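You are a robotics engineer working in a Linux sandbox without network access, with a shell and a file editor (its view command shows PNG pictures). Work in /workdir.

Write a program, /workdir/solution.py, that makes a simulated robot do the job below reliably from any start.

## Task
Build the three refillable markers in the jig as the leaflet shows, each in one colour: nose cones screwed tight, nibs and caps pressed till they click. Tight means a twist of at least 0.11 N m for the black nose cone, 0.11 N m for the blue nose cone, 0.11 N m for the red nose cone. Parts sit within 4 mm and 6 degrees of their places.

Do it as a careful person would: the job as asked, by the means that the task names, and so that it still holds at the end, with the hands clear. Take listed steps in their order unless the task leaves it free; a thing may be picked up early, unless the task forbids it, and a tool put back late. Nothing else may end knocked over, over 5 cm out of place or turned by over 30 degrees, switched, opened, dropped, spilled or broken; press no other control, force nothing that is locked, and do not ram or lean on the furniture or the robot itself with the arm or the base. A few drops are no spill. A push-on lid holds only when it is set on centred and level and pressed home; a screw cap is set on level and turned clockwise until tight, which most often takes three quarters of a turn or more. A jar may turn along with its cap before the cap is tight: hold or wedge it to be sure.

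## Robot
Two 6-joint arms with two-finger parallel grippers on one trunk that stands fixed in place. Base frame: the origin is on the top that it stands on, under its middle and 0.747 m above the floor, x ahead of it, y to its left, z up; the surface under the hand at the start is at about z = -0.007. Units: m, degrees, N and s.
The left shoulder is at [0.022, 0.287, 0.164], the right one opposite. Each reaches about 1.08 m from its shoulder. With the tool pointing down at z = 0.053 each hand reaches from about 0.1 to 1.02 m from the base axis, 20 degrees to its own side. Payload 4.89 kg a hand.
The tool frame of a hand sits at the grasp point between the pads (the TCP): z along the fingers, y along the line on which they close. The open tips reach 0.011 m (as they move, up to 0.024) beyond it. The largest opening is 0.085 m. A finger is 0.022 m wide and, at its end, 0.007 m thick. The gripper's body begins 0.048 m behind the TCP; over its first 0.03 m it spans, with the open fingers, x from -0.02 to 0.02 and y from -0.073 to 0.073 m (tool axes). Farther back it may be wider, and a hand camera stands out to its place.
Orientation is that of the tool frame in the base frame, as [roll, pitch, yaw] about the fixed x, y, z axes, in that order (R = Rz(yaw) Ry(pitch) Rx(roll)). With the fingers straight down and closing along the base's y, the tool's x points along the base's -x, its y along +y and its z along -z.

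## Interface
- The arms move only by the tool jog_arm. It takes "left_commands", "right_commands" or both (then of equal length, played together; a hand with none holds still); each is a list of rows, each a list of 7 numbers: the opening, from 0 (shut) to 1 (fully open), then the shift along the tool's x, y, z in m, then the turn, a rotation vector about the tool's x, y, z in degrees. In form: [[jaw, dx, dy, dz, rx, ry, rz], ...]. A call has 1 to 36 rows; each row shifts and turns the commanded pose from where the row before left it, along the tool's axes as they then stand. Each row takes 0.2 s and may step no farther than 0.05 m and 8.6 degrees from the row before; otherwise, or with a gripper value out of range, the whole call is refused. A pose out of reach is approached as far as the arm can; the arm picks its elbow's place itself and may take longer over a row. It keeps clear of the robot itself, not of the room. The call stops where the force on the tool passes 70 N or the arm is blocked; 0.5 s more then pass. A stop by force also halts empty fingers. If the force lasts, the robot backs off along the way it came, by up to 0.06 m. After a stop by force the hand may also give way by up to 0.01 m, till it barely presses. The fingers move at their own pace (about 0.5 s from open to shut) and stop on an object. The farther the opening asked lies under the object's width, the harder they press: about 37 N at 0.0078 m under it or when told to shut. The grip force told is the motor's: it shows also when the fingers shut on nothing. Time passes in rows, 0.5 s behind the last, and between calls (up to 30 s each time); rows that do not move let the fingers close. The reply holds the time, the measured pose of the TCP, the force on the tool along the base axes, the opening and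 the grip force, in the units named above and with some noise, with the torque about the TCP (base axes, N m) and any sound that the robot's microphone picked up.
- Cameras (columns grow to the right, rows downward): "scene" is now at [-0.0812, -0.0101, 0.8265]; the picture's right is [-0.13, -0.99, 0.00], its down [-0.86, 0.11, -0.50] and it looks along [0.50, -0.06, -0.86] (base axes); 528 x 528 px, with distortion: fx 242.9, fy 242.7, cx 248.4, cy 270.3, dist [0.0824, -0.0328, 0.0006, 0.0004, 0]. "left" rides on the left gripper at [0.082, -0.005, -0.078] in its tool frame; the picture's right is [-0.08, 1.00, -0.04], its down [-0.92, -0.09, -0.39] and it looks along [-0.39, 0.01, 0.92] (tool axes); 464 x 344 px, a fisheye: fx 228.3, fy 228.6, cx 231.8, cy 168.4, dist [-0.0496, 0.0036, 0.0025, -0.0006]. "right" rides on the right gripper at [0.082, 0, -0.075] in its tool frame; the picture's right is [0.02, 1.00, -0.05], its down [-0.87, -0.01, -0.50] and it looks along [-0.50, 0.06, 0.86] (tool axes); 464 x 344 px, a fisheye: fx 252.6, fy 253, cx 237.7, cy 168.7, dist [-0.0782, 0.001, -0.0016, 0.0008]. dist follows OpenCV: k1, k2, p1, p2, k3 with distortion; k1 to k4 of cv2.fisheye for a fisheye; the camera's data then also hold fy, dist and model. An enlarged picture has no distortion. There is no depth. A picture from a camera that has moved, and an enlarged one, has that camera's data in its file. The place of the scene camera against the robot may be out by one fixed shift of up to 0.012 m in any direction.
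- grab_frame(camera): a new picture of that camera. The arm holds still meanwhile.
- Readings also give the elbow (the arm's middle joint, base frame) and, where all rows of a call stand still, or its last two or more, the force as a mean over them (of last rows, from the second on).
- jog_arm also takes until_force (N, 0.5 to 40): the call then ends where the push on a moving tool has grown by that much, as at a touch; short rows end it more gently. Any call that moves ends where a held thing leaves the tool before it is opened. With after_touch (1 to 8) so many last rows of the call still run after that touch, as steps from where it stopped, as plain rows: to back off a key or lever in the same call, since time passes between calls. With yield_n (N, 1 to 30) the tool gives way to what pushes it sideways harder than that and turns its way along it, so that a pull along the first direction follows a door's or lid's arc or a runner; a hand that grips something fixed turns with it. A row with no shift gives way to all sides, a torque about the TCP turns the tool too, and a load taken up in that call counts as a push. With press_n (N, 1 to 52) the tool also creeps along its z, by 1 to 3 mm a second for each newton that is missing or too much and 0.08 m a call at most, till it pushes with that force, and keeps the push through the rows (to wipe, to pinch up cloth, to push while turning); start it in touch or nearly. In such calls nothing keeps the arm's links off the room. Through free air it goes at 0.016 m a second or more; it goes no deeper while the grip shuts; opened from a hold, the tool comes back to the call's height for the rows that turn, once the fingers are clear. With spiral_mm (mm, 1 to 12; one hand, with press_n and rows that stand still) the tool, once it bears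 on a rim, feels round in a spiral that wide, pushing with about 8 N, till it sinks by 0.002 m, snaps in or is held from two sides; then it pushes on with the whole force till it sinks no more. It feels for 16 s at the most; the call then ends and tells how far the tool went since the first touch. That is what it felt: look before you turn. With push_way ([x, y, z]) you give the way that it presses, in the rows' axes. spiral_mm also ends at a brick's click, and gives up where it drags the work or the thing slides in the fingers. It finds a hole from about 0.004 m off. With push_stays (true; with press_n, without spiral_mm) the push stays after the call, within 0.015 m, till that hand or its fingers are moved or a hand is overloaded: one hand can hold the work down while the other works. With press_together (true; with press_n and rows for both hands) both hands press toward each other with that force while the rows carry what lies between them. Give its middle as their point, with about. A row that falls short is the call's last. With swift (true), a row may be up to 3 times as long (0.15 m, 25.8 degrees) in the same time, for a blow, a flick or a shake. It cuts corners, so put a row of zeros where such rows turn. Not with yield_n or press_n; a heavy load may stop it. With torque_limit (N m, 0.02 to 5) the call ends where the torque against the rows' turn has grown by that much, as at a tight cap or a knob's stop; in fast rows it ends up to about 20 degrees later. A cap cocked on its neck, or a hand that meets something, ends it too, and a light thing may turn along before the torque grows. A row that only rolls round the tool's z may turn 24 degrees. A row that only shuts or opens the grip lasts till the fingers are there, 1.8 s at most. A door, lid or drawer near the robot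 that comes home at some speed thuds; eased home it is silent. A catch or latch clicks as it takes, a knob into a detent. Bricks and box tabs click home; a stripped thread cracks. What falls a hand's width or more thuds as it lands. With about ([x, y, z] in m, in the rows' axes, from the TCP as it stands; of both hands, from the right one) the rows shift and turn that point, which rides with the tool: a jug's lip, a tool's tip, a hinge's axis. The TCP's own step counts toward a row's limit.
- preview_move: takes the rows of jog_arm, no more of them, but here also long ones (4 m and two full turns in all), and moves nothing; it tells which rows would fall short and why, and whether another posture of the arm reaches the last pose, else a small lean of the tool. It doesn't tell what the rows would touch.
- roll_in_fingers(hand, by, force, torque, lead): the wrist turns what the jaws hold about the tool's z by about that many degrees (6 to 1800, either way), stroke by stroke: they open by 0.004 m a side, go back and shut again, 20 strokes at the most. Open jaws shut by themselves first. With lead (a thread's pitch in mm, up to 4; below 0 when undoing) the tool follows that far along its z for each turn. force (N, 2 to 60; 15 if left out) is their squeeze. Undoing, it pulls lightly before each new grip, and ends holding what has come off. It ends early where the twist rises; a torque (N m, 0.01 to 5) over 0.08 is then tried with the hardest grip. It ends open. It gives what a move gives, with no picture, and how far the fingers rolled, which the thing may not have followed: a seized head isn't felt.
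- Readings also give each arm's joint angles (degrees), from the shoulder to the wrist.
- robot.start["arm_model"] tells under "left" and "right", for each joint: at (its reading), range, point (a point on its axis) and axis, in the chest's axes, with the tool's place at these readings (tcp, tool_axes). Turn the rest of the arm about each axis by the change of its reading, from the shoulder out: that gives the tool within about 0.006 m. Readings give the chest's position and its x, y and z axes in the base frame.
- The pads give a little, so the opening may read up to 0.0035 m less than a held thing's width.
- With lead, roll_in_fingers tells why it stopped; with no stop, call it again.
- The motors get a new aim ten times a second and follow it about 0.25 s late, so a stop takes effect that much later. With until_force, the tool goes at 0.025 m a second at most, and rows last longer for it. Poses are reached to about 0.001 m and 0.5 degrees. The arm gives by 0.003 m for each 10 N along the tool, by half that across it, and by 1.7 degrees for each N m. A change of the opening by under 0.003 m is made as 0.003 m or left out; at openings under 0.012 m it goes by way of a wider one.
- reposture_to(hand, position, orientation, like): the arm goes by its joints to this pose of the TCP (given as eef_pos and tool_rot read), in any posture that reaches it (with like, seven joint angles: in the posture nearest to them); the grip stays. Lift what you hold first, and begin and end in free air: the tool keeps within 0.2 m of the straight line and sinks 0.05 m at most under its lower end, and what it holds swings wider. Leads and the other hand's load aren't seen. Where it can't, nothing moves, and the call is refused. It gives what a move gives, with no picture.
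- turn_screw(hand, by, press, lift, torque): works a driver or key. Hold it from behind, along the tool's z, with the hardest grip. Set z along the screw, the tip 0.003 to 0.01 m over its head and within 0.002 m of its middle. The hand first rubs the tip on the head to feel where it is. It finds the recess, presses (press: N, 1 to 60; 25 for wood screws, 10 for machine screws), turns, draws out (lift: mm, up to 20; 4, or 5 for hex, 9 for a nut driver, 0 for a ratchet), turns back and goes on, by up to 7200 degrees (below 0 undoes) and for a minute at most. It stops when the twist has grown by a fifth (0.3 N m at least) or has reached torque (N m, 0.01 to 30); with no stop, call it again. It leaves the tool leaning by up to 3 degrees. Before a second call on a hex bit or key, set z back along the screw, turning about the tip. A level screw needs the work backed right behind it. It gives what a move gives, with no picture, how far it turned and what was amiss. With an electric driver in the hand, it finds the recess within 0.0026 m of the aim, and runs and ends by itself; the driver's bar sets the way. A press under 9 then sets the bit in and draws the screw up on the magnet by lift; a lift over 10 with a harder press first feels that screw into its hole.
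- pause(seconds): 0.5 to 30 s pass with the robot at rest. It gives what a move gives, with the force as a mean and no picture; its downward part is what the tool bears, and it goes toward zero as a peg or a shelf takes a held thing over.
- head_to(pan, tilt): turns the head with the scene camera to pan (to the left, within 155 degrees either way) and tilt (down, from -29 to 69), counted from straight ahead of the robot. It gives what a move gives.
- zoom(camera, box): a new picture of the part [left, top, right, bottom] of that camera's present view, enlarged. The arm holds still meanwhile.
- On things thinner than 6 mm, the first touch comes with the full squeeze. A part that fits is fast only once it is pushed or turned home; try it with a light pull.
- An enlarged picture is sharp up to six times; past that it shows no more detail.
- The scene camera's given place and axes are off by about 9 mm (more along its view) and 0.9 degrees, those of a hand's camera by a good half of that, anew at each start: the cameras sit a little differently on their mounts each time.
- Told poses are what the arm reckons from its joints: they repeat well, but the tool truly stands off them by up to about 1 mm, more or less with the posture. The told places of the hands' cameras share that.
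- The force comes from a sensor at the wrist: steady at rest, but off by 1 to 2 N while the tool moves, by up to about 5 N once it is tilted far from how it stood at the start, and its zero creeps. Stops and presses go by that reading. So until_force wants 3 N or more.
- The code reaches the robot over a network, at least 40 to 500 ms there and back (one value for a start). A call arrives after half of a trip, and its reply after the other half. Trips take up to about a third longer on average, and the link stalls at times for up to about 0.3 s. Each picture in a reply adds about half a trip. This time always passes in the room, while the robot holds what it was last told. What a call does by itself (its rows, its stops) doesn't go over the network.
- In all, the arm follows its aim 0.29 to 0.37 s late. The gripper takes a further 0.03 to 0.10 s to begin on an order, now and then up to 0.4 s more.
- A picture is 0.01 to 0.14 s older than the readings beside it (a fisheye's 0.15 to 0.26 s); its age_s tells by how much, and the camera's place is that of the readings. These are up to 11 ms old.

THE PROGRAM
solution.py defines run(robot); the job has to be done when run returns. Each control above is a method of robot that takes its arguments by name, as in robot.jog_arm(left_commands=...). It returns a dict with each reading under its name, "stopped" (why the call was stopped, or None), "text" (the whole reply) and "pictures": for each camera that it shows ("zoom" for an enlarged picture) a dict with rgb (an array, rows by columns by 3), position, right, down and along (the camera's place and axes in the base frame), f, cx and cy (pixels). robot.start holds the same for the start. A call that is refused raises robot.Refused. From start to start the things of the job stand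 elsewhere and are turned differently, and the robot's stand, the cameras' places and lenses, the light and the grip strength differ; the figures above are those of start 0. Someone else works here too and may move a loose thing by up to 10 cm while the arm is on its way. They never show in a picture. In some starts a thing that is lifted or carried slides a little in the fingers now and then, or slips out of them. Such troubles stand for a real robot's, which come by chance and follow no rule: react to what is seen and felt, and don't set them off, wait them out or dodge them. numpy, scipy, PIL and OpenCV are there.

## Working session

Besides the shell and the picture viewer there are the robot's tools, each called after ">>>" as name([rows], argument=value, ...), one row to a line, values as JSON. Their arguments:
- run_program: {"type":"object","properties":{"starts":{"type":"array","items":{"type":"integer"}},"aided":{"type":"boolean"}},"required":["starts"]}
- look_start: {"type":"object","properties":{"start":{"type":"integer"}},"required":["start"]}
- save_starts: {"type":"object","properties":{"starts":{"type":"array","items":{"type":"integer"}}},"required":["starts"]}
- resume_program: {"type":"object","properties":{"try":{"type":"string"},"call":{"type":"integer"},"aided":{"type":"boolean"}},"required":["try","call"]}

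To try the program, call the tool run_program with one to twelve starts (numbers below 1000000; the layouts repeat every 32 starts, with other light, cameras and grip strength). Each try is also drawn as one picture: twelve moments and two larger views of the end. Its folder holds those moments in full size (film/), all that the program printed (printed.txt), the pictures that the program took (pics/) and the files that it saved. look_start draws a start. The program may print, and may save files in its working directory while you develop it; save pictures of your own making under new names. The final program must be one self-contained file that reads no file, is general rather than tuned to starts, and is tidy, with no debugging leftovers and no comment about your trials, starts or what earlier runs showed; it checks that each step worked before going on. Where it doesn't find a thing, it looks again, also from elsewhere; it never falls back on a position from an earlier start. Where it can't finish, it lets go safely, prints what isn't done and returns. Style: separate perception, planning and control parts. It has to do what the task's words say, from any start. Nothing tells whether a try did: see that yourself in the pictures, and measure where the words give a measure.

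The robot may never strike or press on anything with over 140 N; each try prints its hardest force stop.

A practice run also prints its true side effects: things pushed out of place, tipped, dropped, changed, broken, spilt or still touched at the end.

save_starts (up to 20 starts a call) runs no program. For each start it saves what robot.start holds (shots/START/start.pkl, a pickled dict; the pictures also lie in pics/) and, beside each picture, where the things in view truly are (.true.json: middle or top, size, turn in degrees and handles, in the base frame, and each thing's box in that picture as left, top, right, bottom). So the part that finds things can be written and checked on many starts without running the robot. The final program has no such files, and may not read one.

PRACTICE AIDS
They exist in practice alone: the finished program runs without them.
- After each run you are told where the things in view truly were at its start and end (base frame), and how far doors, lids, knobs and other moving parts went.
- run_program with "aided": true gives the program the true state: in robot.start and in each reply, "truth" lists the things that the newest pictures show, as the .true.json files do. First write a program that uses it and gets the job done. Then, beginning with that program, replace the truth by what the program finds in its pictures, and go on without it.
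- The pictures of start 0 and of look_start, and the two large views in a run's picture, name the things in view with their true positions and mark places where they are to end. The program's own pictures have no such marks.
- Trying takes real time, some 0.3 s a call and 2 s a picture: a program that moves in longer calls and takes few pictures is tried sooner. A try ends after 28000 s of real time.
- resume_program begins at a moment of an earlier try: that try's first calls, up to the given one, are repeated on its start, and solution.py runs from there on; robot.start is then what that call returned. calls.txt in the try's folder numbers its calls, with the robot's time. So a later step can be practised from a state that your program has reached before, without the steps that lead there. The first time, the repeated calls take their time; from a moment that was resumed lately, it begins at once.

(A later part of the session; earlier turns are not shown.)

```bash
cd /workdir && cat src/d_control.py src/e1_scout.py
```

```text
# ======================================================================================
# Control
# ======================================================================================

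ROWS_PER_CALL = 36
STILL = (0, 0, 0, 0, 0, 0)
GIVE = 0.00033  # metres that the arm gives for each newton


class Camera:
    """A camera with its place on its carrier (`mount`) and the correction found for that (`fix`)."""

    def __init__(self, robot, name, data, carrier):
        self.robot, self.name, self.data = robot, name, data
        self.told_mount = np.linalg.inv(carrier) @ frame_of(data)
        self.fix = np.eye(4)

    @property
    def mount(self):
        return self.fix @ self.told_mount

    def enlarge(self, carrier, point, radius, blockers):
        """A picture of what lies within a radius of a point."""
        p = apply(np.linalg.inv(carrier @ self.mount), point)
        off = np.arctan2(norm(p[:2]), p[2])
        off = off if self.data["model"] == "fisheye" else np.tan(min(off, 1.3))
        middle = np.array([self.data["cx"], self.data["cy"]]) + self.data["f"] * off * unit(p[:2])
        size = np.array(self.data["rgb"].shape[1::-1])
        half = np.clip(self.data["f"] * np.arctan(radius / norm(p)), size[0] / 12, size[1] / 2 - 1)
        middle = np.clip(middle, half, size - half)
        corners = [int(v) for v in np.r_[middle - half, middle + half]]
        data = self.robot.zoom(camera=self.name, box=corners)["pictures"]["zoom"]
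        rgb = cv2.GaussianBlur(data["rgb"].astype(np.float32), (0, 0), 0.7)
        picture = Picture(rgb, frame_of(data), data["f"], np.array([data["cx"], data["cy"]]), point, carrier, blockers)
        return picture.corrected(self.fix)


class Arm:
    """Moves one arm and its fingers. `readings` is shared with the other arm and kept up to date."""

    def __init__(self, robot, hand, readings):
        self.robot, self.hand, self.readings = robot, hand, readings
        self.model = ArmModel(readings["arm_model"][hand], np.array(readings["chest position"]))
        self.camera = Camera(robot, hand, readings["pictures"][hand], self.tool)
        self.opening = min(self.width, FULL_OPENING)  # as asked of the fingers
        self.held = None  # the part in the fingers, in the tool frame
        self.clicks = 0  # heard while this arm moved

    @property
    def tool(self):
        axes = Rotation.from_euler("xyz", self.readings[f"{self.hand}_tool_rot"], degrees=True).as_matrix()
        return pose(self.readings[f"{self.hand}_eef_pos"], axes)

    @property
    def width(self):
        return self.readings[f"{self.hand}_gripper_width"]

    @property
    def force(self):
        return np.array(self.readings[f"{self.hand}_ft_force"])

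    @property
    def posture(self):
        return self.model.posture(self.tool)[0]

    @property
    def squeezes(self):
        """Whether there is something between the fingers that stops them."""
        return self.width > self.opening + 0.001 and self.readings[f"{self.hand}_finger_force"] > 5

    def solids(self, tool=None):
        tool = self.tool if tool is None else tool
        return self.model.link_solids(tool) + hand_solids(tool, min(self.width, FULL_OPENING))

    def jog(self, steps, **options):
        """Plays steps (shift and turn along the tool's axes); tells why they ended early, as the options ask."""
        rows = [[float(v) for v in (self.opening / FULL_OPENING, *step)] for step in steps]
        for first in range(0, len(rows), ROWS_PER_CALL):
            reply = self.robot.jog_arm(**{f"{self.hand}_commands": rows[first:first + ROWS_PER_CALL]}, **options)
            self.readings.update(reply)
            self.clicks += any(sound in str(reply.get("heard")) for sound in ("snap", "click"))
            stopped = reply["stopped"]
            if stopped and (not options or "left the tool" in stopped or "its limit" in stopped):
                raise Trouble(stopped)
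            if stopped:
                return stopped
        return ""

    def follow(self, tools):
        moves = [np.linalg.inv(a) @ b for a, b in zip([self.tool, *tools], tools)]
        self.jog([(*m[:3, 3], *Rotation.from_matrix(m[:3, :3]).as_rotvec(degrees=True)) for m in moves])

    def travel(self, route):
        """Follows a route of postures as fast as the rows allow, easing into its end."""
        postures = [route[0]]
        for a, b in zip(route, route[1:]):
            fine = self.model.solve(np.linspace(a, b, 41))[0]
            turned = Rotation.from_matrix(fine[:-1, :3, :3].transpose(0, 2, 1) @ fine[1:, :3, :3]).magnitude()
            count = int(np.ceil(max(norm((b - a)[:3]) / 0.035, 40 * np.degrees(turned.max()) / 7.5) - 1e-6))
            postures += list(np.linspace(a, b, count + 1)[1:]) + [b] * (count > 0)
        last = postures[max(len(postures) - 3, 0)]
        postures = postures[1:-2] + [last + share * (route[-1] - last) for share in (0.75, 1, 1, 1)]
        self.follow(list(self.model.solve(np.array(postures))[0]))

    def settle(self, tool):
        """Takes out the small error with which the arm has reached a pose."""
        for _ in range(3):
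            shift, degrees = distance_between(self.tool, tool)
            if shift > 0.0003 or degrees > 0.3:
                self.follow([tool, tool])

    def rise(self, height, step=0.01, **options):
        count = int(np.clip(np.ceil(abs(height) / step), 1, ROWS_PER_CALL))
        return self.jog([(*self.tool[2, :3] * height / count, 0, 0, 0)] * count, **options)

    def lower(self, depth, force, step=0.002):
        """Goes straight down; tells whether it met that force on the way."""
        return depth > 0 and bool(self.rise(-depth, step, until_force=force))

    def bear_down(self, force, rows, **options):
        return self.jog([STILL] * rows, press_n=force, push_way=[-float(v) for v in self.tool[2, :3]], **options)

    def unload(self, free_force):
        """Rises just so far that the tool no longer presses; `free_force` is what it read in free air."""
        for _ in range(4):
            push = self.force[2] - free_force[2]
            if push > 2.5:
                self.jog([(*self.tool[2, :3] * push * GIVE, 0, 0, 0), STILL])

    def set_fingers(self, opening):
        self.opening = float(np.clip(opening, 0, FULL_OPENING))
        self.jog([STILL, STILL])


class Cell:
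    """Both arms at the bench. One works at a time; the other waits at its side."""
    PARKS = {"left": pose((0.24, 0.78, 0.4), tool_axes(50)), "right": pose((0.36, -0.47, 0.5), tool_axes(-20))}

    def __init__(self, robot):
        readings = dict(robot.start)
        self.robot = robot
        self.arms = {hand: Arm(robot, hand, readings) for hand in HANDS}
        self.bench = Bench([arm.model for arm in self.arms.values()])

    def parked(self, arm):
        return distance_between(arm.tool, self.PARKS[arm.hand])[0] < 0.02

    def space(self, arm, without=(), other_parked=True):
        other = self.arms[OTHER[arm.hand]]
        solids = [replace(solid, skin=solid.skin + (0.02 if solid.name == "arm" else 0.04))
                  for solid in other.solids(self.PARKS[other.hand] if other_parked else None)]
        return Space(arm.model, self.bench.solids(without) + solids, min(arm.width, FULL_OPENING), arm.held)

    def _move(self, arm, tool, opening):
        space = self.space(arm, other_parked=False)
        route = find_route(replace(space, opening=max(space.opening, opening)), arm.tool, tool)
        if route is None and opening < space.opening and arm.held is None:
            arm.set_fingers(opening)
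            space = self.space(arm, other_parked=False)
        if route is not None:
            arm.opening = opening
        route = route or find_route(space, arm.tool, tool)
        if route is None:
            raise Trouble(f"no free way for the {arm.hand} arm")
        arm.travel(route)
        shift, degrees = distance_between(arm.tool, tool)
        if shift > 0.015 or degrees > 5:
            raise Trouble(f"the {arm.hand} hand did not get to its place")
        if arm.opening != opening:
            arm.set_fingers(opening)

    def park(self, arm):
        if not self.parked(arm):
            self._move(arm, self.PARKS[arm.hand], FULL_OPENING)

    def go(self, arm, tool, opening=None):
        """Takes the tool to a pose, clear of everything known; empty fingers go to the opening on the way."""
        self.park(self.arms[OTHER[arm.hand]])
        self._move(arm, tool, arm.opening if opening is None else opening)

    def clear_the_view(self):
        for arm in self.arms.values():
            arm.rise(max(0.4 - arm.tool[2, 3], 0), 0.03)
        for arm in self.arms.values():
            self.park(arm)

    def blockers(self):
        return [solid for arm in self.arms.values() for solid in arm.solids() if solid.name != "camera"]

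    def picture(self, arm, point, radius):
        return arm.camera.enlarge(arm.tool, point, radius, self.blockers())


# ======================================================================================
# The job
# ======================================================================================

# Views of the jig that tell how a hand's camera sits: heading (inward), tilt and distance.
CALIBRATION_VIEWS = [(20, 0, 0.33), (-60, 15, 0.17), (-30, -20, 0.2), (60, 25, 0.17), (90, -20, 0.2),
                     (0, 30, 0.17), (140, 0, 0.2), (30, 0, 0.24)]
# Strips across the board (its y in millimetres) in which parts are looked for first, and the strips beside them.
STRIPS = {"right": (-130, -370), "left": (90, 290)}
OUTER_STRIPS = (-580, 520)


class Scout:
    """Takes the cameras to where they are needed, and keeps the bench up to date."""

    def __init__(self, cell):
        self.cell, self.bench = cell, cell.bench
        self.last_seen = {}  # where each lost part was, by name
        self.dead_ends = []  # guesses that a closer look did not bear out

    def arms_for(self, point):
        """Both arms, first the one that is nearer to the point or at work already."""
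        return sorted(self.cell.arms.values(), key=lambda arm: norm(point - arm.model.base) + 0.3 * self.cell.parked(arm))

    def take_view(self, arms, points, views, hiders=(), prefer=None):
        """Takes a camera to the best of the views (cost, heading, tilt, distance) of the points; returns its arm.

        `prefer` gives a further cost for each direction from the points to the camera.
        """
        middle, best = points.mean(0), (np.inf, None, None)
        for arm in arms:
            mount = arm.camera.mount
            tools = np.array([view_pose(mount, middle, *view[1:], 25 if view[3] < 0.3 else 15) for view in views])
            costs = np.array([view[0] for view in views], float) + 0.8 * (arm is not arms[0])
            if prefer is not None:
                costs += prefer(unit((tools @ mount)[:, :3, 3] - middle))
            cost, tool = plan_view(self.cell.space(arm), mount, arm.posture, tools, costs, points, list(hiders))
            best = min(best, (cost, arm, tool), key=lambda view: view[0])
            if best[0] < 1.5:
                break
        cost, arm, tool = best
        if arm is None:
            raise Trouble("no camera gets to see the place")
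        self.cell.go(arm, tool, FULL_OPENING)
        return arm

    def look_closely(self, points, radius, hiders, prefer):
        views = [(4 * (distance - 0.17), heading, tilt, distance) for heading in range(0, 360, 20)
                 for tilt in (35, 20, 5, -15) for distance in (0.17, 0.22, 0.29)]
        arm = self.take_view(self.arms_for(points.mean(0)), points, views, hiders + self.bench.cloths, prefer)
        return self.cell.picture(arm, points.mean(0), radius)

    def look_over(self, point, arms=None):
        """Two pictures from high above that show a strip of the table, from front to back."""
        views = [(3 * abs(np.cos(np.radians(heading))) + abs(tilt) / 30, heading, tilt, 0.45)
                 for heading in range(0, 360, 15) for tilt in (0, -15, 15, -30)]
        arm = self.take_view(arms or self.arms_for(point), point[None], views)
        return [self.cell.picture(arm, point + side * arm.tool[:3, 1], 0.17) for side in (-0.125, 0.125)]

    def set_jig(self, jig):
        self.bench.jig, self.bench.board = jig, Board(jig.frame, jig.scale)

    def find_jig(self):
        """Finds the jig roughly, with the head's camera or else a hand's, and the leaflet that stands behind it."""
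        cell, still = self.cell, np.eye(4)
        cell.robot.head_to(pan=-8, tilt=60)
        head = Camera(cell.robot, "scene", cell.robot.grab_frame(camera="scene")["pictures"]["scene"], still)
        aims = np.array([(0.35, -0.03, 0.04), (0.35, -0.18, 0.04), (0.35, 0.12, 0.04), (0.5, -0.03, 0.04)])
        pictures = itertools.chain((head.enlarge(still, aim, radius, []) for radius in (0.24, 0.17) for aim in aims),
                                   (picture for aim in aims for picture in self.look_over(aim)))
        dots = next(filter(None, (find_dots(picture, Jig.HEIGHT) for picture in pictures)), None)
        if dots is None:
            raise Trouble("the jig is nowhere to be seen")
        self.set_jig(Jig.under([dot.foot for dot in dots], [dot.colour for dot in dots]))
        board = self.bench.board
        self.bench.leaflet = [board.box("leaflet", (130, -110, 0), (400, 520, 300))]
        self.bench.unseen.append(board.box("unseen", (32, 168, 0), (66, 342, 115)))
        return [head.enlarge(still, aim, radius, cell.blockers()) for aim, radius in
                ((dots[1].foot, 0.17), (board.point(130, 220, 100), 0.33))]

    def calibrate_hand(self, arm, doubt):
        """Looks at the jig from several sides, which tells both how the camera sits and where the jig is."""
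        camera, rough, sightings = arm.camera, self.bench.jig, []
        for heading, tilt, distance in CALIBRATION_VIEWS:
            views = [(abs(off) / 30 + 2 * (1 - share) + 20 * more, heading * (1 if arm.hand == "right" else -1) + off,
                      tilt * share, distance + more) for off in range(-30, 31, 15) for share in (1, 0.5, 0) for more in (0, 0.04)]
            middle = self.bench.jig.dots[1].foot
            try:
                self.take_view([arm], middle[None], views)
            except Trouble:
                continue
            picture = self.cell.picture(arm, middle, 0.115)
            dots = find_dots(picture, middle[2])
            if dots:
                sightings.append(sighting(picture, dots, camera.fix))
                camera.fix, jig = calibrate(sightings, rough, doubt, camera.told_mount[:3, 3])
                self.set_jig(jig)
            if len(sightings) == 5:
                return
        if len(sightings) < 3:
            raise Trouble(f"the {arm.hand} hand's camera does not see the jig")

    def place_leaflet(self, of_jig, of_leaflet):
        dots = find_dots(of_jig, self.bench.jig.dots[1].foot[2])
        if dots:
            fix = calibrate([sighting(of_jig, dots, np.eye(4))], self.bench.jig, 1e-5, of_jig.place)[0]
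            of_leaflet = of_leaflet.corrected(fix)
        frame = find_leaflet(of_leaflet, self.bench.board)
        if frame is not None:
            self.bench.leaflet = [replace(solid, skin=0.002 if dots else 0.015) for solid in leaflet_solids(frame)]

    def survey(self):
        """Finds the jig, the leaflet, the duster and as many of the parts as show from above."""
        bench, pictures = self.bench, []
        from_head = self.find_jig()
        for hand, doubt in (("right", 0.02), ("left", 0.001)):
            arm = self.cell.arms[hand]
            self.calibrate_hand(arm, doubt)
            self.place_leaflet(*from_head)
            pictures += [picture for y in STRIPS[hand] for picture in self.look_over(bench.board.point(20, y, 0), [arm])]
        bench.cloths = find_cloths(pictures, bench.board)
        for kinds in (("barrel", "cartridge"), ("cone", "cap", "nib")):
            for colour in COLOURS:
                bench.loose.update({part.name: part for part in best_set(self.leads(pictures, kinds, colour))})
        bench.unseen = []

    def leads(self, pictures, kinds, colour):
        """Where the pictures seem to show parts of these kinds, other than at known parts: (score, part), best first."""
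        board, hiders = self.bench.board, self.bench.hiders()
        ways = [way for kind in kinds for way in racked(kind, colour, board)]
        found = [assess(way, [picture], resting_freedom(way), hiders, 0.004)
                 for way in ways for picture in pictures if picture.shows(way.centre)]
        found = [(score + 0.3, part) for score, part in found if score > 0.3]
        kinds = [kind for kind in kinds if not any(part.kind == kind and score > 0.75 for score, part in found)]
        found += [lead for picture in pictures if kinds for lead in search(picture, kinds, colour, board, hiders)]
        taken = [*self.bench.loose.values(), *itertools.chain(*self.bench.markers.values())]
        return sorted((lead for lead in found if not any(overlap(lead[1], part) for part in taken)), key=lambda f: -f[0])

    def inspect(self, part):
        """Looks at a loose part from two sides: (the part as it lies, the pictures), or None if it isn't there."""
        board, hiders, pictures = self.bench.board, self.bench.hiders([part]), []
        facing = lambda picture: abs(unit(picture.place - part.centre) @ part.axis)

        def prefer(ways):
            costs = 0.5 * (ways[:, 2] < 0.6) + sum(apart(ways, picture.place - part.centre) for picture in pictures)
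            end_wanted = part.kind == "cap" and not any(facing(picture) > 0.45 for picture in pictures)
            return costs + end_wanted * 6 * np.clip(0.55 - np.abs(ways @ part.axis), 0, 1)

        for least in (0.25, 0.33):
            points = part.surface()
            pictures.append(self.look_closely(points[points[:, 2] > part.centre[2] - 0.003], 0.025 + part.length / 2, hiders, prefer))
            score, part = locate(part, pictures, board, hiders)
            if score < least:
                return None
        twin = {"cone": "cap", "cap": "cone"}.get(part.kind)
        if twin and locate(replace(part, kind=twin), pictures, board, hiders)[0] > score + 0.05:
            return None
        return right_way_round(part, max(pictures, key=facing)) if part.kind == "cap" else part, pictures

    def lose(self, name, place):
        self.bench.loose.pop(name, None)
        self.last_seen[name] = np.r_[place[:2], self.bench.board.frame[2, 3]]

    def find(self, kind, colour):
        """Finds a loose part, where it was or else wherever it has got to: (part, close pictures of it)."""
        bench, name = self.bench, f"{colour} {kind}"
        for guess in self.guesses(kind, colour):
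            bench.loose[name] = guess
            found = self.inspect(guess)
            if found:
                bench.loose[name] = found[0]
                return found
            self.dead_ends.append(bench.loose.pop(name))
        self.dead_ends = []
        raise Trouble(f"the {name} is nowhere to be seen")

    def guesses(self, kind, colour):
        bench, name = self.bench, f"{colour} {kind}"
        if name in bench.loose:
            known = bench.loose[name]
            self.lose(name, known.centre)
            yield known
        near = self.last_seen.get(name, bench.board.frame[:3, 3])
        strips = [bench.board.point(20, y, 0) for y in (*STRIPS["right"], *STRIPS["left"], *OUTER_STRIPS)]
        strips.sort(key=lambda point: norm(point - near))
        for point in [near, *strips, *(point + off for off in ([-0.14, 0.1, 0], [0.12, -0.06, 0]) for point in strips)]:
            try:
                pictures = self.look_over(point)
            except Trouble:
                continue
            for score, guess in self.leads(pictures, [kind], colour):
                if score > 0.45 and not any(end.name == name and overlap(end, guess) for end in self.dead_ends):
                    yield guess

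    def confirm(self, arm, part, pictures):
        """A last look at a part from just above it; returns how it lies against what was thought."""
        board, hiders = self.bench.board, self.bench.hiders([part])
        picture = self.cell.picture(arm, part.centre, 0.015 + part.length / 2)
        free = freedom((0.0015, 0.0015, 0.0005), (0.5, 0.5, 2))
        motion = fit_outlines([part], pictures + [picture], free, 0.002, hiders).motion
        if assess(part.moved(motion), [picture], free / 10, hiders, 0.0005)[0] < 0.22:
            raise Trouble(f"the {part.name} is no longer where it was")
        return motion

    def see_held(self, arm):
        """Notes how the part sits in the fingers now; returns how far it has slid."""
        part = arm.held.moved(arm.tool)
        picture = self.cell.picture(arm, part.centre, 0.012 + part.length / 2)
        score, seen = fit_held(part, picture, arm.tool, self.bench.hiders())
        if not arm.squeezes or score < 0.2:
            raise Trouble(f"the {part.name} does not sit well in the fingers")
        arm.held = seen.moved(np.linalg.inv(arm.tool))
        return max(norm(seen.foot - part.foot), norm(seen.top - part.top))

    def landmarks(self, colour):
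        """What the next part of a marker is lined up with, and points on it that a camera should see."""
        marker = self.bench.markers[colour]
        if not marker:
            return self.bench.jig.dots, np.vstack([dot.surface() for dot in self.bench.jig.dots if dot.colour == colour]) + UP * 0.001
        points = marker[-1].surface()
        return marker, points[points[:, 2] > marker[-1].top[2] - 0.03]

    def see_target(self, arm, colour):
        """Looks past the held part at the place where it is to go, and notes where that is."""
        bench, (parts, points) = self.bench, self.landmarks(colour)
        picture = self.cell.picture(arm, points.mean(0), 0.045)
        hiders = bench.hiders(parts) + arm.held.moved(arm.tool).solids()
        fit = fit_outlines(parts, [picture], freedom((0.0008, 0.0008, 0.0003), 0), 0.002, hiders)
        if fit.match > 0.25 and bench.markers[colour]:
            bench.markers[colour] = [part.moved(fit.motion) for part in parts]
        elif fit.match > 0.25:
            bench.jig = bench.jig.moved(fit.motion)

    def see_marker(self, colour):
        """Looks at a marker from two sides and notes where it stands; tells whether its last part is on it."""
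        bench, (parts, points), pictures = self.bench, self.landmarks(colour), []
        hiders, middle = bench.hiders(parts), points.mean(0)
        prefer = lambda ways: 3 * np.abs(ways[:, 2] - 0.55) + sum(apart(ways, p.place - middle) for p in pictures)
        for _ in range(2):
            pictures.append(self.look_closely(points, 0.055, hiders, prefer))
        motion = fit_outlines(parts, pictures, freedom((0.0015, 0.0015, 0.0005), (0.5, 0.5, 0)), 0.003, hiders).motion
        *below, last = bench.markers[colour] = [part.moved(motion) for part in parts]
        return assess(last, pictures, freedom(0.001, 1), hiders + solids_of(below))[0] > 0.08
```

```bash
cd /workdir && cat src/e2_builder.py dev/dbg.py
```

```text
TOUCH = 4  # newtons that tell a touch
TIGHT = 0.16  # newton metres to which a nose cone is turned: what is asked, with room for the sensor's error
TRIES = 7  # for each part


class Builder:
    """Builds the markers step by step, and checks each part before it goes on."""

    def __init__(self, robot):
        self.cell = Cell(robot)
        self.bench, self.scout = self.cell.bench, Scout(self.cell)
        self.troubles = (Trouble, robot.Refused)
        self.clicked = set()  # the names of the parts that clicked home while still in the fingers
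        self.done = set()  # the names of the parts that are home and checked

    def build(self):
        self.cell.clear_the_view()
        self.scout.survey()
        colours = list(self.bench.jig.colours)
        for kind in STEPS:
            for colour in colours * TRIES:
                if f"{colour} {kind}" not in self.done:
                    try:
                        self.add(kind, colour)
                    except self.troubles as trouble:
                        print(f"{colour} {kind}: {trouble}")
            colours = [colour for colour in colours if f"{colour} {kind}" in self.done]

    def finish(self):
        """Takes the hands clear of the work, and tells what is left to do."""
        for arm in sorted(self.cell.arms.values(), key=self.cell.parked):
            try:
                self.cell.park(arm)
            except self.troubles:
                arm.rise(0.1)
        missing = [f"{colour} {kind}" for kind in STEPS for colour in COLOURS if f"{colour} {kind}" not in self.done]
        print("Not done: " + ", ".join(missing) if missing else "All three markers are built.")

    def add(self, kind, colour):
        if kind in [part.kind for part in self.bench.markers[colour]]:
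            self.check_marker(colour)
        else:
            self.bring(kind, colour)
        part = self.bench.markers[colour][-1]
        if kind == "cone":
            self.screw(part)
        elif kind != "barrel" and part.name not in self.clicked:
            self.press(part)
        self.bench.markers[colour][-1] = self.bench.in_marker(kind, colour, STEPS[kind].seat)
        self.check_marker(colour)
        self.done.add(part.name)

    def check_marker(self, colour):
        if not self.scout.see_marker(colour):
            part = self.bench.markers[colour].pop()
            self.scout.lose(part.name, part.centre)
            raise Trouble("it is not on its marker")

    def best_plan(self, part, planner, *more, without=()):
        """The better of both arms' plans for a part: (cost, arm, grasp)."""
        best = (np.inf, None, None)
        for arm in self.cell.arms.values():
            parked = self.cell.parked(arm)
            start = arm.model.posture(pose(part.centre + UP * 0.1, tool_axes(0)))[0] if parked else arm.posture
            grasp = planner(self.cell.space(arm, [part.name, *without]), self.bench, part, start, *more)
            if grasp and grasp.cost + 0.7 * parked < best[0]:
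                best = (grasp.cost + 0.7 * parked, arm, grasp)
        return best

    def bring(self, kind, colour):
        """Puts a loose part on its marker; if it lies badly for that, it is first laid down in a better place."""
        for moves in range(3):
            part, pictures = self.scout.find(kind, colour)
            cost, arm, grasp = self.best_plan(part, plan_building)
            if cost > 3.5 + 2 * moves:
                judge = lambda laid: self.best_plan(laid, plan_building)[0]
                moving = self.best_plan(part, plan_moving, judge)
                if min(cost, moving[0]) == np.inf:
                    moving = self.best_plan(part, plan_moving, judge, without=["cloth"])
                cost, arm, grasp = moving if moving[0] < cost else (cost, arm, grasp)
            if grasp is None:
                self.make_room(part)
                continue
            self.carry(arm, grasp, part, pictures)
            if grasp.lay_at is None:
                return
        raise Trouble("the fingers cannot get at it")

    def make_room(self, part):
        """Moves the nearest other part away from one that the fingers cannot get at."""
        gap = lambda other: gap_to(other.solids(), part.surface())
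        others = [other for other in self.bench.loose.values() if other.name != part.name and gap(other) < 0.03]
        for other in sorted(others, key=gap):
            other, pictures = self.scout.find(other.kind, other.colour)
            _, arm, grasp = self.best_plan(other, plan_moving, lambda laid: 0)
            if grasp is not None:
                return self.carry(arm, grasp, other, pictures)
        raise Trouble("the fingers cannot get at it")

    def carry(self, arm, grasp, part, pictures):
        """Takes a part to where the grasp is meant for. If that fails, it goes back to where it was."""
        grasp = self.reach(arm, grasp, part, pictures)
        try:
            self.lift(arm, grasp, self.bench.loose[part.name])
            if grasp.lay_at is None:
                self.insert(arm)
            else:
                self.lay_down(arm, grasp.lay_at, grasp.opening)
        finally:
            if arm.held is not None:
                self.take_back(arm, grasp)

    def reach(self, arm, grasp, part, pictures):
        """Sets the open fingers round a part; returns the grasp as the last look has corrected it."""
        self.cell.go(arm, shifted(grasp.tool, UP * HOVER), grasp.opening)
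        motion = self.scout.confirm(arm, part, pictures)
        self.bench.loose[part.name], tool = part.moved(motion), motion @ grasp.tool
        arm.settle(shifted(tool, UP * (HOVER - 0.005)))
        arm.lower(HOVER - 0.005, TOUCH, 0.0025)
        if arm.tool[2, 3] > tool[2, 3] + 0.002:
            arm.rise(HOVER)
            raise Trouble("the fingers met something on their way down")
        arm.settle(shifted(tool, UP * max(arm.tool[2, 3] - tool[2, 3] - 0.0007, 0)))
        return replace(grasp, tool=tool)

    def lift(self, arm, grasp, part):
        """Grips a part, gently if it is a thin cap, and lifts it clear."""
        arm.set_fingers(grasp.width - (0.005 if part.kind == "cap" else 0.012))
        if not arm.squeezes or not -0.005 < arm.width - grasp.width < 0.002:
            arm.set_fingers(grasp.opening)
            arm.rise(HOVER)
            raise Trouble("the fingers did not get it")
        held = part.moved(np.linalg.inv(arm.tool))
        by_ends = abs(held.axis[1]) > 0.7
        arm.held = held.placed(held.centre * [1, 0, 1], held.axis if by_ends else unit(held.axis * [1, 0, 1]))
        del self.bench.loose[part.name]
        arm.rise(HOVER + 0.01 * (part.kind == "cartridge"))

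    def let_go(self, arm, opening):
        """Opens the fingers and takes them up past the part; returns the part as it was left."""
        part, arm.held = arm.held.moved(arm.tool), None
        arm.set_fingers(opening)
        lowest = apply(arm.tool, hand_balls(round(opening * 1000))[0][:, :3])[:, 2].min()
        arm.rise(part.surface()[:, 2].max() + 0.012 - lowest)
        return part

    def lay_down(self, arm, tool, opening):
        rise = HOVER + 0.01 * (arm.held.kind == "cartridge")
        self.cell.go(arm, shifted(tool, UP * rise))
        arm.settle(shifted(tool, UP * rise))
        arm.lower(rise + 0.001, TOUCH)
        part = self.let_go(arm, opening)
        self.bench.loose[part.name] = part

    def take_back(self, arm, grasp):
        """Lays the held part down where it came from, or failing that right below; notes it as lost if it fell."""
        try:
            if arm.squeezes:
                self.lay_down(arm, grasp.tool, grasp.opening)
        finally:
            if arm.held is not None and arm.squeezes:
                while arm.tool[2, 3] > self.bench.board.table and not arm.lower(0.07, TOUCH):
                    continue
                part = self.let_go(arm, grasp.opening)
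                self.bench.loose[part.name] = part
            elif arm.held is not None:
                self.scout.lose(arm.held.name, arm.held.moved(arm.tool).centre)
                arm.held = None

    def line_up(self, arm):
        """Takes the held part to just above its marker, after a look at both; returns the tool's pose at the entry."""
        cell, bench, held = self.cell, self.bench, arm.held
        cost, entry = plan_setting(cell.space(arm), bench, held, arm.posture)
        parts, points = self.scout.landmarks(held.colour)
        tools, costs = waiting_poses(entry)
        _, tool = plan_view(cell.space(arm), arm.camera.mount, arm.model.posture(entry), tools, costs, points,
                            bench.hiders(parts), 0.004)
        if cost == np.inf or tool is None:
            raise Trouble("there is no room at the marker")
        cell.go(arm, tool)
        self.scout.see_target(arm, held.colour)
        self.scout.see_held(arm)
        entry = brought_to(entry, arm.held, bench.in_marker(held.kind, held.colour, STEPS[held.kind].entry))
        cell.go(arm, shifted(entry, UP * 0.012))
        arm.settle(shifted(entry, UP * 0.005))
        return entry

    def insert(self, arm):
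        """Puts the held part in or on its marker, as far as it goes in the fingers, and lets go."""
        kind, colour, step = arm.held.kind, arm.held.colour, STEPS[arm.held.kind]
        opening, clicks = 2 * arm.held.radius + 0.01, arm.clicks
        above = lambda height: arm.held.moved(arm.tool).foot[2] - self.bench.in_marker(kind, colour, height).foot[2]
        entry = self.line_up(arm)
        lowest = entry[2, 3] - free_depth(replace(self.cell.space(arm), opening=opening), entry, above(step.seat))
        if arm.lower(min(above(step.caught) + 0.004, arm.tool[2, 3] - lowest), TOUCH, 0.0015) and above(step.caught) > 0:
            arm.bear_down(10, 5, spiral_mm=4)
        if above(step.caught) > 0:
            arm.rise(0.015 - above(step.entry))
            raise Trouble("it did not go in")
        arm.lower(arm.tool[2, 3] - lowest, 16 if kind in ("cartridge", "nib") else TOUCH, 0.001)
        if arm.clicks > clicks:
            self.clicked.add(arm.held.name)
        self.bench.markers[colour].append(self.let_go(arm, opening))

    def press(self, part):
        """Presses a part home with the shut finger tips, no harder than it takes."""
        arm, tool = self.plan_over(part, part.top[2] + tip_reach(0), np.arange(-150, 151, 15), False)
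        tool = shifted(tool, tool[:3, 1] * 0.0035 * (part.kind == "nib"))
        self.cell.go(arm, shifted(tool, UP * 0.015), 0.0)
        arm.settle(shifted(tool, UP * 0.008))
        home = self.bench.in_marker(part.kind, part.colour, STEPS[part.kind].seat).top[2] + tip_reach(0)
        free_force, clicks = arm.force, arm.clicks
        for force in (22, 38, 52):
            if force <= 40:
                arm.lower(arm.tool[2, 3] - home + force * GIVE + 0.003, force, 0.001)
            else:
                arm.bear_down(force, 10)
            arm.unload(free_force)
            seated = abs(arm.tool[2, 3] - home) < 0.002
            if arm.clicks > clicks or seated and force > 30 and part.kind == "cartridge":
                break
        self.bench.markers[part.colour][-1] = replace(part, foot=part.foot + part.axis * (arm.tool[2, 3] - tool[2, 3]))
        arm.rise(0.02)
        if arm.clicks == clicks and not seated:
            raise Trouble("it did not go home")

    def plan_over(self, part, height, rolls, all_rolls):
        """The arm and the pose with which the fingers point down at a part in the jig, with one of the wrist's rolls."""
        for arm in self.scout.arms_for(part.top):
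            tools = arm.model.solve([(*part.top[:2], height, 0, 0, roll) for roll in rolls])[0]
            costs = ease(replace(self.cell.space(arm, [part.name]), opening=0.03), tools, arm.posture, 0.03, 0.003)
            if (costs.max() if all_rolls else costs.min()) < np.inf:
                return arm, tools[0 if all_rolls else costs.argmin()]
        raise Trouble("there is no room over the marker")

    def screw(self, cone):
        """Turns a nose cone by its neck till it is tight. Pressing down wedges the barrel against the jig's floor."""
        shoulder, neck = cone.profile[5]
        grip_height = lambda part: part.at(shoulder)[2] + tip_reach(2 * neck) + 0.001
        home = grip_height(self.bench.in_marker("cone", cone.colour, STEPS["cone"].seat))
        arm, tool = self.plan_over(cone, grip_height(cone), np.arange(160, -161, -20), True)
        opening, snug, tight = 2 * neck + 0.012, False, False
        self.cell.go(arm, shifted(tool, UP * 0.025), opening)
        arm.settle(shifted(tool, UP * 0.02))
        free_force = arm.force
        arm.lower(0.02, TOUCH)
        try:
            for stroke in range(12):
                arm.settle(tool)
                arm.set_fingers(0)
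                if not abs(arm.width - 2 * neck) < 0.004:
                    raise Trouble("the fingers did not get its neck")
                slowly = snug or stroke >= 5
                force, degrees, limit = (35 if stroke < 7 else 50, 4, TIGHT) if slowly else (15, 20, 0.06)
                arm.bear_down(force, 5)
                rows = [(0, 0, 0, 0, 0, degrees)] * min(320 // degrees, ROWS_PER_CALL)
                stopped = "torque" in arm.jog(rows, press_n=force, torque_limit=limit)
                snug, tight = snug or stopped, slowly and stopped
                arm.unload(free_force)
                tool[2, 3] = arm.tool[2, 3]
                if tight:
                    break
                arm.set_fingers(opening)
                back = arm.posture[5] - 160
                count = int(abs(back) / 20) + 1
                arm.jog([(0, 0, -0.002, 0, 0, 0)] + [(0, 0, 0, 0, 0, back / count)] * count + [STILL] * 2)
        finally:
            arm.unload(free_force)
            arm.set_fingers(opening)
            arm.rise(0.03)
        if not tight or tool[2, 3] > home + 0.003:
            raise Trouble("it did not screw down tight")


def run(robot):
    builder = Builder(robot)
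    try:
        builder.build()
    except builder.troubles as trouble:
        print(f"Giving up: {trouble}")
    builder.finish()


# ---- debugging wrapper
import pickle,time,builtins,sys,traceback,os
np.set_printoptions(precision=4,suppress=True,linewidth=250)
_LOG=open('log.txt','a',buffering=1); _G=dict(t=0,n=0,truth={},depth=0,recs=[],np=0)
_KN={'barrel':'barrel','cartridge':'ink cartridge','cone':'nose cone','nib':'felt nib','cap':'broad cap'}
def L(*a): builtins.print('%6.1f #%d'%(_G['t'],_G['n']),' '*_G['depth'],*a,file=_LOG)
def print(*a): builtins.print('%.0f'%_G['t'],*[str(x)[:110] for x in a]); L('PRINT',*a)
def _tr(p):
    t=_G['truth'].get(p.colour+' '+_KN.get(p.kind,''))
    return '' if t is None else 'err%s tilt%s'%(((p.centre-t['centre'])*1000).round(1),t.get('tilt'))
def _s(x):
    if isinstance(x,Part): return '<%s %s ax%s %s>'%(x.name,x.centre,x.axis.round(2),_tr(x))
    if isinstance(x,Arm): return x.hand
    if isinstance(x,Grasp): return '<G c%.1f m%.1f w%.0f %s>'%(x.cost,(x.opening-x.width)*500,x.width*1000,'MOVE' if x.lay_at is not None else '')
    if isinstance(x,Picture): return 'pic%s'%_ID.get(id(x.rgb))
    if isinstance(x,np.ndarray): return str(x[:3,3]) if x.shape==(4,4) else (str(x) if x.size<7 else 'arr')
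    if isinstance(x,(list,tuple)): return '['+' '.join(_s(y) for y in x[:4])+']'
    if isinstance(x,float): return '%.4g'%x
    return str(x) if isinstance(x,(str,int,bool,np.bool_,type(None))) else '.'
_ID={}
class _Spy:
    def __init__(s,r): s.r=r; s.start=r.start; s.Refused=r.Refused
    def __getattr__(s,n):
        def f(**k):
            x=getattr(s.r,n)(**k); _G['n']+=1; _G['t']=x.get('time_s',_G['t'])
            if n=='zoom': _G['truth']={t['name']:t for t in x.get('truth',[])}; _G['raw']=x['pictures']['zoom']['rgb']
            if n=='jog_arm':
                h='left' if 'left_commands' in k else 'right'; o={a:b for a,b in k.items() if 'commands' not in a and a!='push_way'}
                ex=[y[:130] for y in x['text'].split('\n') if not y.startswith(('left_','right_','time_s','chest','head')) and 'joints allow' not in y]
                L('    jog',h[0],len(k[h+'_commands']),o or '',x[h+'_eef_pos'],x[h+'_joint angles'][6],'F',x[h+'_ft_force'],'M',x[h+'_ft_torque'][2],'w',x[h+'_gripper_width'],x[h+'_finger_force'],*ex)
            x.pop('truth',None); return x
        return f
def _wrap(o,n,enter=True):
    f=getattr(o,n)
    def g(*a,**k):
        if enter: L('>',n,*[_s(x) for x in a[1:]])
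        _G['depth']+=1; t=time.process_time()
        try: r=f(*a,**k)
        except Exception as e: _G['depth']-=1; L('!',n,repr(e)[:150]); raise
        _G['depth']-=1
        if r is not None or not enter: L('<',n,_s(r),'cpu%.1f'%(time.process_time()-t))
        return r
    setattr(o,n,g)
for _n in 'add reach lift insert let_go lay_down take_back press screw make_room'.split(): _wrap(Builder,_n)
for _n in 'survey calibrate_hand look_over inspect confirm see_held see_target see_marker'.split(): _wrap(Scout,_n)
_enl=Camera.enlarge
def _enlarge(s,carrier,point,radius,blockers):
    p=_enl(s,carrier,point,radius,blockers); _G['np']+=1; _ID[id(p.rgb)]=_G['np']; b=_G['b']
    fr=sys._getframe(1); names=[]
    while fr: names.append(fr.f_code.co_name); fr=fr.f_back
    tag=next((n for n in names if n in('inspect','confirm','see_held','see_target','see_marker','look_over','calibrate_hand','find_jig')),'?')
    pickle.dump(dict(n=_G['np'],call=_G['n'],tag=tag,cam=s.name,rgb=cv2.imencode('.png',_G['raw'])[1],frame=p.frame,f=p.f,middle=p.middle,carrier=carrier,truth=_G['truth'],point=point,state=_state(b)),_PK); _PK.flush()
    L('    pic',_G['np'],tag,s.name,'d%.2f el%.0f'%(norm(p.place-point),90-angle_between(p.place-point,UP))); return p
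Camera.enlarge=_enlarge; _PK=open('pics.pkl','wb')
def _state(b):
    P=lambda p:None if p is None else (p.kind,p.colour,p.scale,p.foot,p.axis); n=b.bench; S=lambda l:[vars(x) for x in l]
    return dict(arms={h:(a.tool,a.width,P(a.held),a.camera.fix,a.camera.told_mount,a.opening) for h,a in b.cell.arms.items()},jig=n.jig and vars(n.jig),board=n.board and vars(n.board),leaflet=S(n.leaflet),cloths=S(n.cloths),
      loose=[P(p) for p in n.loose.values()],markers={c:[P(p) for p in m] for c,m in n.markers.items()},done=set(b.done),job=_G.get('job'))
_add=Builder.add
def _add2(s,kind,colour): _G['job']=(kind,colour); pickle.dump(dict(tag='add',call=_G['n'],state=_state(s)),_PK); return _add(s,kind,colour)
Builder.add=_add2
def _spy_fn(n,fmt,callers):
    f=globals()[n]
    def g(*a,**k):
        r=f(*a,**k)
        if sys._getframe(1).f_code.co_name in callers: L('  ',n,fmt(r,*a))
        return r
    globals()[n]=g
_spy_fn('locate',lambda r,*a:_s(r),('inspect',)); _spy_fn('assess',lambda r,*a:_s(r),('confirm','see_marker')); _spy_fn('fit_held',lambda r,*a:_s(r)+' was '+_tr(a[0]),('see_held',))
_spy_fn('fit_outlines',lambda r,*a:'%.2f n%d %s %s'%(r.match,r.count,((apply(r.motion,a[0][-1].top)-a[0][-1].top)*1000).round(1),_s(a[0][-1].moved(r.motion))),('confirm','see_marker','see_target'))
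_spy_fn('best_set',lambda r,*a:' '.join('%s %.2f %s'%(p.name,next(s for s,q in a[0] if q is p),p.centre.round(3)) for p in r),('survey',))
_spy_fn('find_leaflet',lambda r,*a:_s(r),('place_leaflet',))
_init=Builder.__init__
def _init2(s,r): _init(s,r); _G['b']=s
Builder.__init__=_init2; _run=run
def run(robot):
    pickle.dump({k:v for k,v in robot.start.items()},open('start.pkl','wb')); T0=time.time()
    try: _run(_Spy(robot))
    except Exception: L(traceback.format_exc()); builtins.print(traceback.format_exc()[-700:])
    L('END real %.0f cpu %.0f'%(time.time()-T0,time.process_time()))
```

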